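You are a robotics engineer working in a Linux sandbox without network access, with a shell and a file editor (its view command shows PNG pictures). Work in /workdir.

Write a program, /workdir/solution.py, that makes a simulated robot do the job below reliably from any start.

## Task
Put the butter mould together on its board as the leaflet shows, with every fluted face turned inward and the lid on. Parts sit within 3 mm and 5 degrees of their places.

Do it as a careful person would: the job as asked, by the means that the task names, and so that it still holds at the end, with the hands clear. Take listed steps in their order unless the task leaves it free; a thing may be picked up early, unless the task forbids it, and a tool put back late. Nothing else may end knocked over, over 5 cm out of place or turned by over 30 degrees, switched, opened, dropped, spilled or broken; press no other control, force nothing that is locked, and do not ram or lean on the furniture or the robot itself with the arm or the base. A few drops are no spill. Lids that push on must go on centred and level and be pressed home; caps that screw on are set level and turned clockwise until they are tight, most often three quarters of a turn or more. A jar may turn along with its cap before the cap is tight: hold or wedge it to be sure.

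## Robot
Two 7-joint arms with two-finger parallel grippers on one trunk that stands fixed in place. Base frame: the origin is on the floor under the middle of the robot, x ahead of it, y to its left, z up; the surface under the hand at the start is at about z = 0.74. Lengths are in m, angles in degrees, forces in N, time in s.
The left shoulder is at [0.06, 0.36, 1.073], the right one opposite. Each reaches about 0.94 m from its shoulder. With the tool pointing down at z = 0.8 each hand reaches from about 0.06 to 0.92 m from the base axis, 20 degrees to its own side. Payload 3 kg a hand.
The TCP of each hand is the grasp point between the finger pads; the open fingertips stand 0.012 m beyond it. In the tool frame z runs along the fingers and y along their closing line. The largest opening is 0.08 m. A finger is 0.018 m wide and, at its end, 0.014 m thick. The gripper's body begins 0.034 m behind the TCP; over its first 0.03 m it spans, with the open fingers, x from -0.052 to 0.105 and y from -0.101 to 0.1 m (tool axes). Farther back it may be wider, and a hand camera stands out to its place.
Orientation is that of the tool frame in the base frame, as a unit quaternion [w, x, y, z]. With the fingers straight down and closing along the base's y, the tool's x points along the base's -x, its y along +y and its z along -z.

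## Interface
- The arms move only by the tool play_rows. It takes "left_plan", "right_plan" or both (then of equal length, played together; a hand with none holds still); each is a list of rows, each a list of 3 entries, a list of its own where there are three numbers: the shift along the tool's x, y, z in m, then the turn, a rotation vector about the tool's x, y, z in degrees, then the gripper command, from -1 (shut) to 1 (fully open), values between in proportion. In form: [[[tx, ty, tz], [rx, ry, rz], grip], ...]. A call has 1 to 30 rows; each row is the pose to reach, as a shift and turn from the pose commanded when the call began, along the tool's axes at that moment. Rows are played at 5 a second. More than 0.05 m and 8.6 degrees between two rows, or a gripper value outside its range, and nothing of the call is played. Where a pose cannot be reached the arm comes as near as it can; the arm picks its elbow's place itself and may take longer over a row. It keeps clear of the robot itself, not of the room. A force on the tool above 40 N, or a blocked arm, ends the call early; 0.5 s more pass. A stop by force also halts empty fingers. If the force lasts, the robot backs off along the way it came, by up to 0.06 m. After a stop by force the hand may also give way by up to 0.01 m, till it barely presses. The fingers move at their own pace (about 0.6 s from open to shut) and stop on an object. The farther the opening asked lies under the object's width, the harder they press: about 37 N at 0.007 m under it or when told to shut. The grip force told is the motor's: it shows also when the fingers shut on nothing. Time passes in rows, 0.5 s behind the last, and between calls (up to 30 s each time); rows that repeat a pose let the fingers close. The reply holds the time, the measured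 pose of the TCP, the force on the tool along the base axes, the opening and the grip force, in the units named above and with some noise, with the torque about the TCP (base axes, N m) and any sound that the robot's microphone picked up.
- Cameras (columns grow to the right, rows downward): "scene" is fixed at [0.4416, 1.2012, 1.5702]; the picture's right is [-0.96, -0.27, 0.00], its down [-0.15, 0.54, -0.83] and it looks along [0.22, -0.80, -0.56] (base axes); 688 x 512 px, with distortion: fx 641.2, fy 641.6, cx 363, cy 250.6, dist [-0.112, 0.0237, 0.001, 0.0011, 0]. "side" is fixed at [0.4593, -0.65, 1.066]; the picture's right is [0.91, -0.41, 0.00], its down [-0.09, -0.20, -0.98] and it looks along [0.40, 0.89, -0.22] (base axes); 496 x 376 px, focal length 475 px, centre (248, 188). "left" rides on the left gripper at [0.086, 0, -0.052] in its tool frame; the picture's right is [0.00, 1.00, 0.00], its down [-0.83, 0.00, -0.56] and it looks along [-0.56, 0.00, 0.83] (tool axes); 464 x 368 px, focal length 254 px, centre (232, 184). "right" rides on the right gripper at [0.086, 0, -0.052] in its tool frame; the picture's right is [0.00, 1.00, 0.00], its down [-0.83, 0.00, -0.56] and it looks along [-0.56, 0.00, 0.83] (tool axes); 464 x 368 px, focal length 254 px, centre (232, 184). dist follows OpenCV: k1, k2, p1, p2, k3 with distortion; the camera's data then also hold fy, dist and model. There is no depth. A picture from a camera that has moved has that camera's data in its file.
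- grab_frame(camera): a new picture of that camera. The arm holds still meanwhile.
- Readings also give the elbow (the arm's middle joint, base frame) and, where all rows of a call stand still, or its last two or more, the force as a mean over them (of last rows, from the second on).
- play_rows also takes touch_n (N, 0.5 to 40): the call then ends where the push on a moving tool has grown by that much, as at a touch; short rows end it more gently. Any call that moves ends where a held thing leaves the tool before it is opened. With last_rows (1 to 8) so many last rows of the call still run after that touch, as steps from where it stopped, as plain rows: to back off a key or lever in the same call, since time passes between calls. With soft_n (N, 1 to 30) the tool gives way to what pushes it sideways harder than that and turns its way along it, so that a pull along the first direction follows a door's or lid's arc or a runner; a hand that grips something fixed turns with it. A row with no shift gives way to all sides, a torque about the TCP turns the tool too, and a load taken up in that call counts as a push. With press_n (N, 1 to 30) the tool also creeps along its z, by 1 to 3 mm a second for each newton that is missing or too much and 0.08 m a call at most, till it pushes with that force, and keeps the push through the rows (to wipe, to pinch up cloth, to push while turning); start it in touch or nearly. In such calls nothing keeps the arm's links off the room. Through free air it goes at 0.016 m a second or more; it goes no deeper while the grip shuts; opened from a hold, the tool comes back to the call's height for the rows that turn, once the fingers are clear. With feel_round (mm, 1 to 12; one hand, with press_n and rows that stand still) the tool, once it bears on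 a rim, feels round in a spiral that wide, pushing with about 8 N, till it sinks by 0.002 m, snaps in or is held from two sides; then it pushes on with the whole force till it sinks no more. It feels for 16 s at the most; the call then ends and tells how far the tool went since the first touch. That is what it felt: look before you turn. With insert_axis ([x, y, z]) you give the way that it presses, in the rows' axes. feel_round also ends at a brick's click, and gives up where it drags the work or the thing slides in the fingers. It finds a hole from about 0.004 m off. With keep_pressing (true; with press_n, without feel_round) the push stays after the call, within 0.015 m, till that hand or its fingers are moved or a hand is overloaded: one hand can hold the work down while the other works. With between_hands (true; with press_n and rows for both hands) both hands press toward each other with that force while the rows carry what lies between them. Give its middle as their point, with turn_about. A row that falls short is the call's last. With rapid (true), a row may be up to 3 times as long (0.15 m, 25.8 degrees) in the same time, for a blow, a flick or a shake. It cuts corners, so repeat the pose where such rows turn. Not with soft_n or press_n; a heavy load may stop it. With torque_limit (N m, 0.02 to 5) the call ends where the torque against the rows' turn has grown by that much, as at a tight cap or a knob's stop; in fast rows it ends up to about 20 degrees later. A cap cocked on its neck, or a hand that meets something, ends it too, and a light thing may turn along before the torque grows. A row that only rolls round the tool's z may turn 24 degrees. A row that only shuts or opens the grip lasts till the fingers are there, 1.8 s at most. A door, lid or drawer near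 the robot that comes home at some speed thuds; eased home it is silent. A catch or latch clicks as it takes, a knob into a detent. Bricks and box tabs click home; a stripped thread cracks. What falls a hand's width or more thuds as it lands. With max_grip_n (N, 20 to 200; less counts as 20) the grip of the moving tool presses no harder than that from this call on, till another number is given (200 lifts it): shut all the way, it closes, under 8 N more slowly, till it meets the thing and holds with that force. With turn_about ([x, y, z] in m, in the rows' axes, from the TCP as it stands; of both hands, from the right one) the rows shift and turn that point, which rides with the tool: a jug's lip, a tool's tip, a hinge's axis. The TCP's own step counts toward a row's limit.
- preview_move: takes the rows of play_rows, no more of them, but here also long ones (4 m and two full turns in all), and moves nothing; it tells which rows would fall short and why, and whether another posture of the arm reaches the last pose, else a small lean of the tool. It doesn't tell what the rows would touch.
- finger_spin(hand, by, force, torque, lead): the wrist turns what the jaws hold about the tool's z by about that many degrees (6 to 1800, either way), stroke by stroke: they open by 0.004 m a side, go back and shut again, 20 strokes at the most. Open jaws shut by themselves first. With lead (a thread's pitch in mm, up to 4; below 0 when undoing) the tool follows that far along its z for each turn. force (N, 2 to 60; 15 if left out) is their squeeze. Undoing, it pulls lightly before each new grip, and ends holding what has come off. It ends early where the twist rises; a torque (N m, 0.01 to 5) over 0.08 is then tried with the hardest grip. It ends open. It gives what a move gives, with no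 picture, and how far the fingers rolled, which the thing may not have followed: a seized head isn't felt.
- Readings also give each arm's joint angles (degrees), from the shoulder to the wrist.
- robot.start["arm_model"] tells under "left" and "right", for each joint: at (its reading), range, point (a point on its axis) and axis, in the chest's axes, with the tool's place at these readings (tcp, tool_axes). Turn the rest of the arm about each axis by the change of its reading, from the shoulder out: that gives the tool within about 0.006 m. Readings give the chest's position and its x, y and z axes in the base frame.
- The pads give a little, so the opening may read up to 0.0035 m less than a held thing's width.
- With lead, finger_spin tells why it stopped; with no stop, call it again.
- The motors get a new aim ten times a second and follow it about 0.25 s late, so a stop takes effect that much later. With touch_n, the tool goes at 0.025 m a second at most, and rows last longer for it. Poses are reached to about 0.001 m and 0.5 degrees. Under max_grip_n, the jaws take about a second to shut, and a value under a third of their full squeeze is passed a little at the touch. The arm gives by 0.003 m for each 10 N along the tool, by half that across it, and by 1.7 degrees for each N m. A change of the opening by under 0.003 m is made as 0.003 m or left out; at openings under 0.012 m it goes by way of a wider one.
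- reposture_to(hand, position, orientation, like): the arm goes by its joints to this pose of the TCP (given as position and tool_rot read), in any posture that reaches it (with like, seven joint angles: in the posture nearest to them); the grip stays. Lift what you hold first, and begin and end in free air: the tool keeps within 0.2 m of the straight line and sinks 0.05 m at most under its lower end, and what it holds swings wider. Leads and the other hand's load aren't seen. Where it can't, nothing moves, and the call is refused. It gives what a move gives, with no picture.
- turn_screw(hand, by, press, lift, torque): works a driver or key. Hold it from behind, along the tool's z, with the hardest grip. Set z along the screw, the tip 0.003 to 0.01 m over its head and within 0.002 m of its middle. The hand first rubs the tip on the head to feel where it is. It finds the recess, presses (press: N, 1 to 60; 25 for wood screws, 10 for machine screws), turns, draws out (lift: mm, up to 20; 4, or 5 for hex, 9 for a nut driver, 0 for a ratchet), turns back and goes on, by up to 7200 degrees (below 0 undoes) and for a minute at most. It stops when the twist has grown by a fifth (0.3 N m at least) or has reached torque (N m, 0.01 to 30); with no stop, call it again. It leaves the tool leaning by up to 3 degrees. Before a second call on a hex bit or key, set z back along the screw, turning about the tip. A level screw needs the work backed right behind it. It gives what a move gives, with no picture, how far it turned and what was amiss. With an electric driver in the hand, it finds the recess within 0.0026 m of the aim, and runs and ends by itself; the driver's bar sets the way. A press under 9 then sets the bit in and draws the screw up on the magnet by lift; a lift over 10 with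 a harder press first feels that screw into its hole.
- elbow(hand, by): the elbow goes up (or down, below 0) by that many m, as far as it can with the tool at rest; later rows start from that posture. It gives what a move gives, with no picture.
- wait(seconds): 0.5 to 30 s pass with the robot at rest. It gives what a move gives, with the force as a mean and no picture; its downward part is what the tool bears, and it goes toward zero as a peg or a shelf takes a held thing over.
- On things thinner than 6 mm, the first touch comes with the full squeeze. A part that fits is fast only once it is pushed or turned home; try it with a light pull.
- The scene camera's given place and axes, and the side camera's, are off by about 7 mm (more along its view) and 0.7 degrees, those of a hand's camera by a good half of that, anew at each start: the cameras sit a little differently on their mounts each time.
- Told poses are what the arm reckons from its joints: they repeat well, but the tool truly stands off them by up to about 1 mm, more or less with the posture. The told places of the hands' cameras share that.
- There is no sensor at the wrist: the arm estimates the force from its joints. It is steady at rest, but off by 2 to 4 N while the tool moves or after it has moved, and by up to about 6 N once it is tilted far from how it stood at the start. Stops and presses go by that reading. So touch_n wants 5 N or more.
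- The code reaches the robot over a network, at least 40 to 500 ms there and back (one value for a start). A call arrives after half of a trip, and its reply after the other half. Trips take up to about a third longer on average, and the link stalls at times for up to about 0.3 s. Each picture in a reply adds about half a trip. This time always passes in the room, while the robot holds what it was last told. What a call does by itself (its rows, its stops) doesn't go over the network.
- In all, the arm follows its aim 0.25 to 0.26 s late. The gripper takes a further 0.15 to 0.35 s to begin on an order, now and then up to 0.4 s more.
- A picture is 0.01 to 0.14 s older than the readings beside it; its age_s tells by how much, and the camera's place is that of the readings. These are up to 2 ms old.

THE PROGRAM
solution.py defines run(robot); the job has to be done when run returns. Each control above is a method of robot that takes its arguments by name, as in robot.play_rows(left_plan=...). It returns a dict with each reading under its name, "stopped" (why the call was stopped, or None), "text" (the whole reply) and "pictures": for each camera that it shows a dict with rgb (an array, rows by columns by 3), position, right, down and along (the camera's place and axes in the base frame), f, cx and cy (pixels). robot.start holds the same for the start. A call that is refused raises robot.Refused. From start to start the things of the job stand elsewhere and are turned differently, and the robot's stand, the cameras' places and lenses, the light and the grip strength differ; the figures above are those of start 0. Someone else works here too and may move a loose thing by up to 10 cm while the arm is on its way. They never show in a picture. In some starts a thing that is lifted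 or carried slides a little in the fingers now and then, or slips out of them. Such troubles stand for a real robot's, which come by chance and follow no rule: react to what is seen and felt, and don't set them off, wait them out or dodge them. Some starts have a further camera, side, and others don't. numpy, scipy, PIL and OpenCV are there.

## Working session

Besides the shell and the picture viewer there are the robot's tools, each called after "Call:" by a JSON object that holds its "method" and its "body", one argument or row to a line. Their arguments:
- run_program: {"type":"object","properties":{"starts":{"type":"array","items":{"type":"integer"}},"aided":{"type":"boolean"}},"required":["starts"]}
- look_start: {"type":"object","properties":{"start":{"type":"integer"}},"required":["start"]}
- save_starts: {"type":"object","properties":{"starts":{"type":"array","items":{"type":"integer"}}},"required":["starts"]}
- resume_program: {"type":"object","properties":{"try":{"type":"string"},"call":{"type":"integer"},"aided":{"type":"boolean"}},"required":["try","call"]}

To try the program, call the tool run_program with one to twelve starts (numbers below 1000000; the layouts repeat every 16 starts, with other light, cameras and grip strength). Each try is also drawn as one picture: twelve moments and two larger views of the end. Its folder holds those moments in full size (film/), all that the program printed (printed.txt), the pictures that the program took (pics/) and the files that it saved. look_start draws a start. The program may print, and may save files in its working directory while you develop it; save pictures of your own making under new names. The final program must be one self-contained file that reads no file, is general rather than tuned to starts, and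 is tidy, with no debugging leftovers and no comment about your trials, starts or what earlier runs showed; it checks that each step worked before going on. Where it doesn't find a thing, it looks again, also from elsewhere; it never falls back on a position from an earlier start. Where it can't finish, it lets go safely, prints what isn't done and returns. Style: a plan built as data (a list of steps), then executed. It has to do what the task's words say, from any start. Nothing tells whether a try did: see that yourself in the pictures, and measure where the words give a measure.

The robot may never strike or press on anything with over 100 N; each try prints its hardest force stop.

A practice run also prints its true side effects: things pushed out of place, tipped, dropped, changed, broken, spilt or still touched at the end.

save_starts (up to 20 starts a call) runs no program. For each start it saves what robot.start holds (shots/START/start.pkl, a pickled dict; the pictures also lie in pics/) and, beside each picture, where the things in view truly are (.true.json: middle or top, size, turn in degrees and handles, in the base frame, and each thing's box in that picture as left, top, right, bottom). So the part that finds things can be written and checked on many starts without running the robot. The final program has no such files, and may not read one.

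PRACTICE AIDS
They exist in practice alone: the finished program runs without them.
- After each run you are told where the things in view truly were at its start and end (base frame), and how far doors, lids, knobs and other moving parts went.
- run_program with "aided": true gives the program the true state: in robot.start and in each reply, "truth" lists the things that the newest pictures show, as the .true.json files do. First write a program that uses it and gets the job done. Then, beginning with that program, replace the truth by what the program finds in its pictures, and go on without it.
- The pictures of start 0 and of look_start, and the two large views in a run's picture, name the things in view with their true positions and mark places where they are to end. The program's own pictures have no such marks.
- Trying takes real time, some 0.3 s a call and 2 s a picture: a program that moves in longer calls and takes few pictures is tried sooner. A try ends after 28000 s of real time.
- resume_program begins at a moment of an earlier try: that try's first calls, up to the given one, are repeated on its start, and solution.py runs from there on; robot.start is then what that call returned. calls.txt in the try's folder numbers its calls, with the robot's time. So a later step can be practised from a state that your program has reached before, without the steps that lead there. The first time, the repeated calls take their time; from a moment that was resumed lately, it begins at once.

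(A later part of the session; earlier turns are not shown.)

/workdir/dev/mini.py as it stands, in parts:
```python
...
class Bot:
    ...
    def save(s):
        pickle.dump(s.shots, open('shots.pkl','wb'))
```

```bash
cd /workdir && md5sum solution.py dev/final_v3.py && wc -l solution.py && cat dev/score.py && cat > /tmp/s036.txt <<'EOF'
144 .732 .196 .75 -179 .733 .16 .781 -179 .732 .232 .781 1 .671 .195 .784 91 .793 .197 .784 -89 .732 .196 .822 -179
145 .789 -.041 .75 70 .823 -.054 .781 -110 .755 -.029 .781 70 .768 -.099 .784 160 .81 .016 .784 -20 .788 -.042 .822 70
146 .757 .017 .75 168 .764 .052 .781 -12 .749 -.018 .781 168 .817 .004 .784 -102 .697 .03 .784 78 .756 .018 .822 168
147 .726 -.038 .75 162 .715 -.072 .781 162 .738 -.004 .781 -18 .785 -.057 .784 -108 .669 -.019 .784 72 .728 -.038 .822 -18
148 .707 .143 .75 -135 .732 .118 .781 -135 .681 .168 .781 45 .664 .1 .784 135 .749 .187 .784 -45 .707 .143 .822 -135
149 .703 .063 .75 -176 .706 .028 .781 -176 .7 .1 .781 4 .642 .059 .784 94 .764 .068 .784 -85 .703 .064 .822 -176
150 .724 .129 .75 92 .688 .128 .781 92 .76 .13 .781 -88 .726 .069 .784 -178 .722 .19 .784 2 .725 .129 .822 92
151 .539 .024 .75 46 .565 -.002 .781 -134 .514 .049 .781 46 .497 -.02 .784 136 .582 .067 .784 -44 .539 .023 .822 46
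152 .779 .048 .75 -76 .744 .039 .781 104 .815 .057 .781 -76 .794 -.011 .784 -166 .765 .107 .784 14 .78 .049 .822 103
153 .682 .096 .75 -39 .705 .124 .781 -39 .66 .068 .781 141 .635 .134 .784 52 .73 .058 .784 -129 .683 .095 .822 -39
154 .767 .016 .75 -93 .731 .019 .781 87 .803 .015 .781 -93 .764 -.044 .784 177 .771 .078 .784 -3 .767 .016 .822 -93
155 .656 .071 .75 -33 .675 .102 .781 -33 .636 .041 .781 147 .707 .039 .784 -123 .604 .104 .784 57 .656 .071 .822 147
EOF
python3 dev/score.py < /tmp/s036.txt; ls -d runs/036*
```

```text
badf474645b0ce3a0dacefe840b6f47e  solution.py
badf474645b0ce3a0dacefe840b6f47e  dev/final_v3.py
1602 solution.py
import sys,numpy as np
# rows: start, then x y z yaw of board, side, side, end, end, lid
for line in sys.stdin:
    v=np.array(line.split(),float); P=v[1:].reshape(6,4); b=P[0]; a=np.radians(b[3])
    R=np.array([[np.cos(a),np.sin(a)],[-np.sin(a),np.cos(a)]]); out=[]
    for i,p in enumerate(P[1:]):
        l=R@(p[:2]-b[:2]); yaw=p[3]-b[3]
        if i<2: s=np.sign(l[1]); want=(0,s*.036,.781); wy=0 if s>0 else 180
        elif i<4: s=np.sign(l[0]); want=(s*.061,0,.784); wy=-90*s
        else: want=(0,0,.822); wy=0
        e=abs((yaw-wy+180)%360-180); e=min(e,180-e) if i==4 else e
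        out.append((np.linalg.norm(np.r_[l,p[2]]-want)*1e3,e))
    out=np.array(out); print(int(v[0]),'OK' if (out.max(0)<(3,5)).all() else 'BAD',out[:,0].round(1),out[:,1].max())
144 OK [0.4 0.6 0.1 0.1 0. ] 0.0
145 OK [0.7 0.4 0.7 0.3 1.4] 0.0
146 OK [0.5 0.6 0.5 0.5 1.4] 0.0
147 OK [0.3 0.9 1.  1.  2. ] 0.0
148 OK [0.6 0.7 0.2 1.4 0. ] 0.0
149 OK [1.  1.2 0.3 0.8 1. ] 1.0
150 OK [0.3 0.3 1.  0.1 1. ] 0.0
151 OK [1.  0.9 0.4 1.1 1. ] 0.0
152 OK [0.3 1.1 0.3 0.8 1.4] 1.0
153 OK [0.3 0.7 0.6 0.7 1.4] 1.0
154 OK [1.1 0.9 0.9 1.4 0. ] 0.0
155 OK [1.  0.4 1.2 0.9 0. ] 0.0
runs/036_start144
runs/036_start145
runs/036_start146
runs/036_start147
runs/036_start148
runs/036_start149
runs/036_start150
runs/036_start151
runs/036_start152
runs/036_start153
runs/036_start154
runs/036_start155
```

View /workdir/runs/036_start145/film.png

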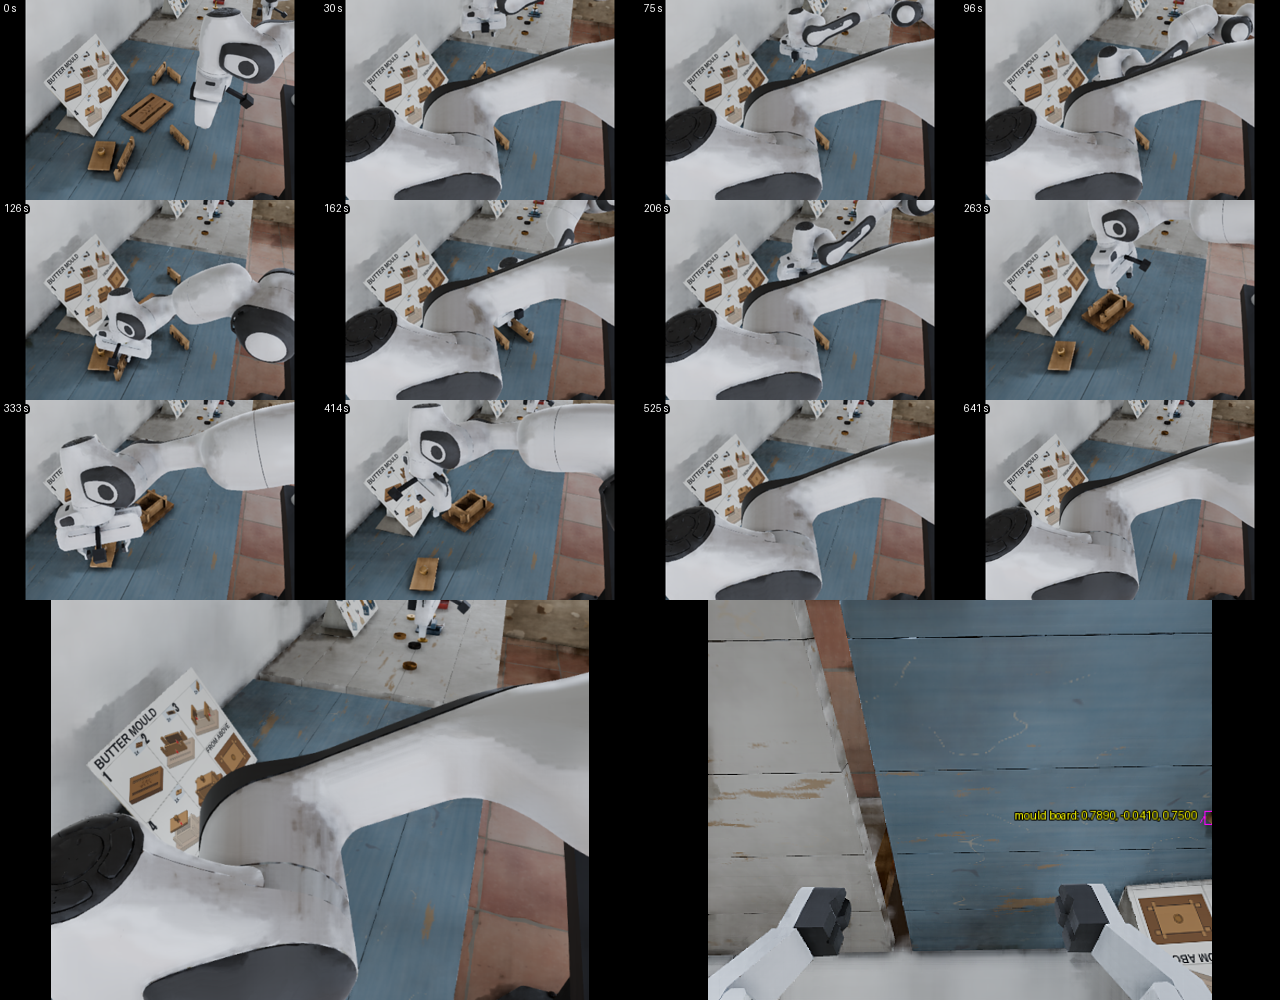

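```bash
cd /workdir && for d in runs/036_start*; do echo "== $d"; cat $d/printed.txt | cut -c1-170; done; python3 - <<'EOF'
import glob
from PIL import Image, ImageDraw
ds=sorted(glob.glob('runs/036_start*'))
W=Image.new('RGB',(464*4,368*3))
for i,d in enumerate(ds):
    ps=sorted(p for p in glob.glob(d+'/pics/*') if p.endswith(('left.png','right.png','left.jpg','right.jpg')))
    if not ps: print(d,'no pictures'); continue
    im=Image.open(ps[-1]).convert('RGB').resize((464,368)); ImageDraw.Draw(im).text((5,5),d[-3:]+' '+ps[-1].split('/')[-1],fill=(255,255,0))
    W.paste(im,(464*(i%4),368*(i//4)))
W.save('/tmp/last036.png')
EOF
python3 dev/lint.py; grep -n "open(\|pickle\|truth\|imwrite\|\.save(" solution.py
```

```text
== runs/036_start144
== runs/036_start145
Looking again: the short end does not sit right.
Looking again: the lid slipped out of the left hand.
Looking again: the lid is not where it was.
Looking again: the lid slipped out of the left hand.
Looking again: the lid slipped out of the left hand.
== runs/036_start146
Looking again: the lid is not where it was.
Looking again: the lid slipped out of the left hand.
== runs/036_start147
Looking again: the long side did not go into its seat.
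Looking again: the long side did not go into its seat.
== runs/036_start148
== runs/036_start149
== runs/036_start150
== runs/036_start151
Looking again: the long side did not go into its seat.
Looking again: the short end slipped out of the right hand.
Looking again: the short end is not where it was.
== runs/036_start152
== runs/036_start153
Looking again: the long side slipped out of the right hand.
Looking again: the short end slipped out of the left hand.
== runs/036_start154
Looking again: the lid is not where it was.
== runs/036_start155
Looking again: the lid slipped out of the left hand.
```

View /tmp/last036.png

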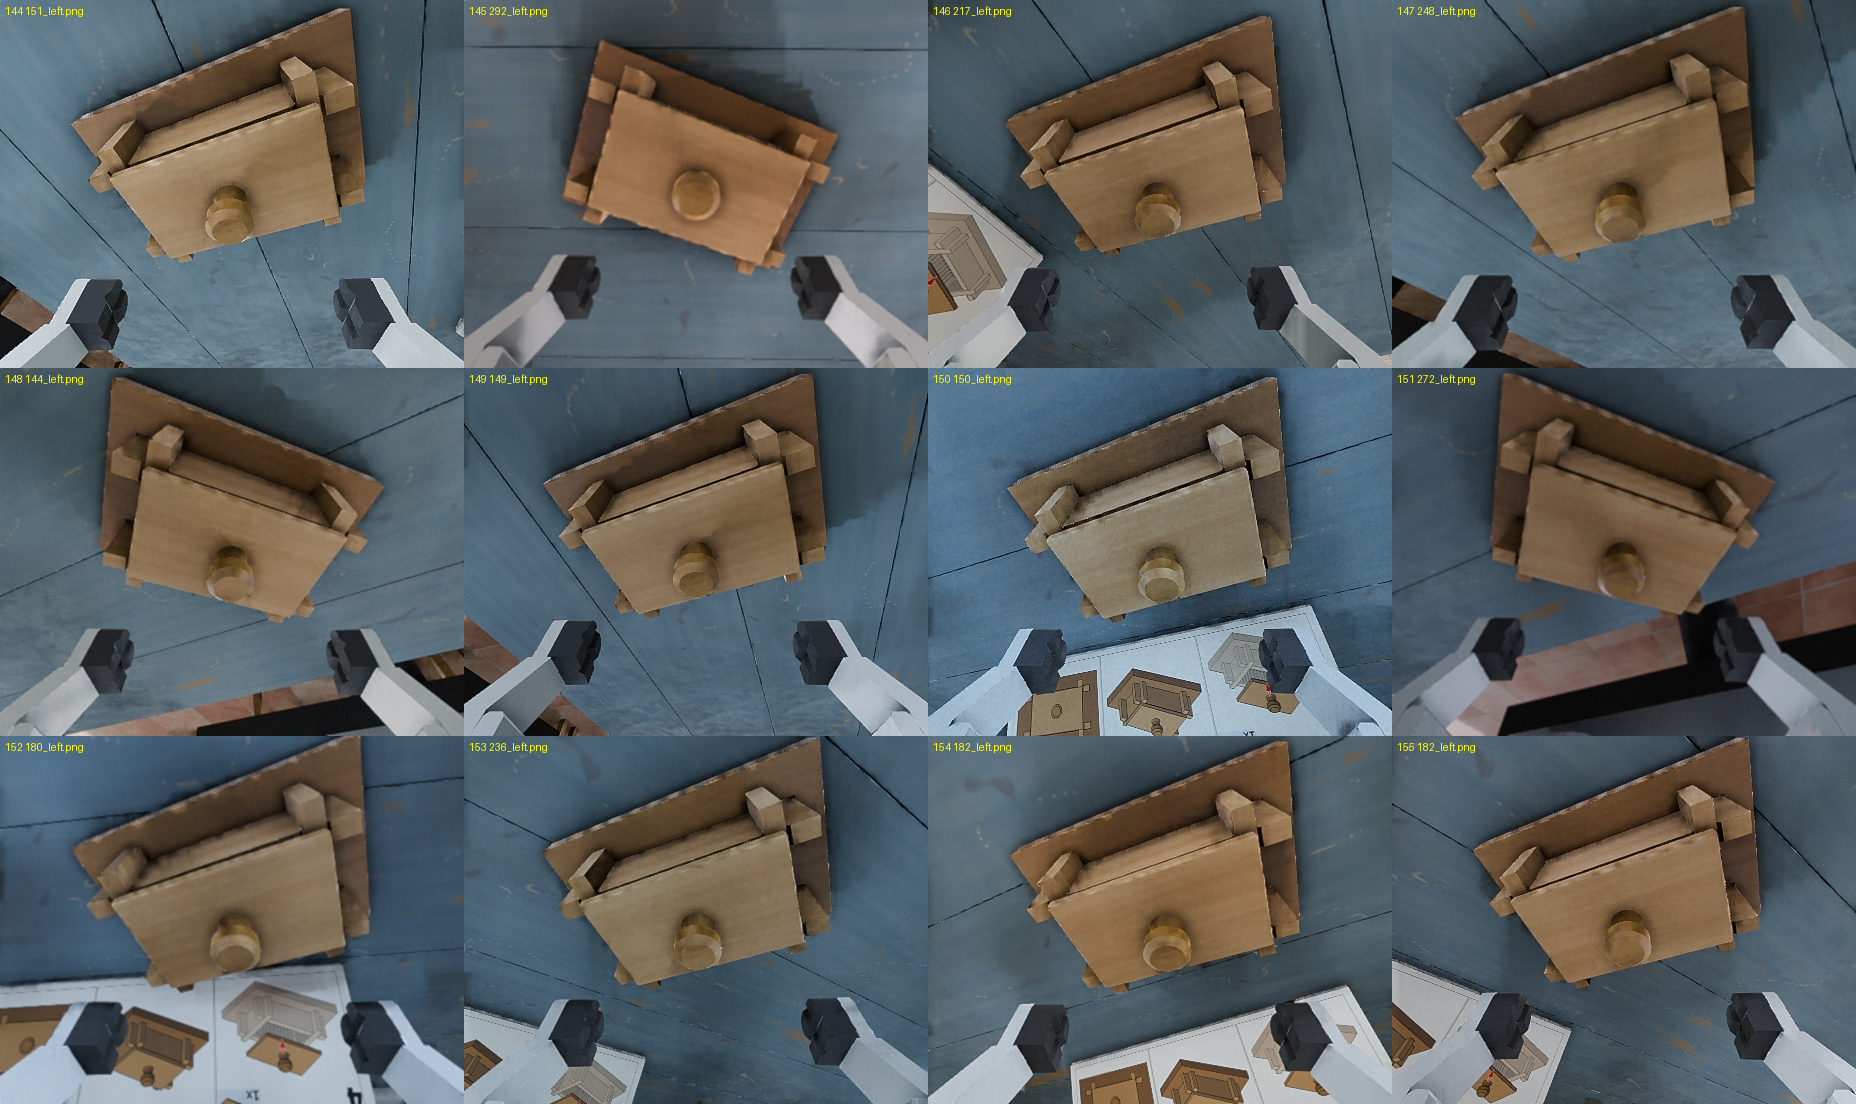

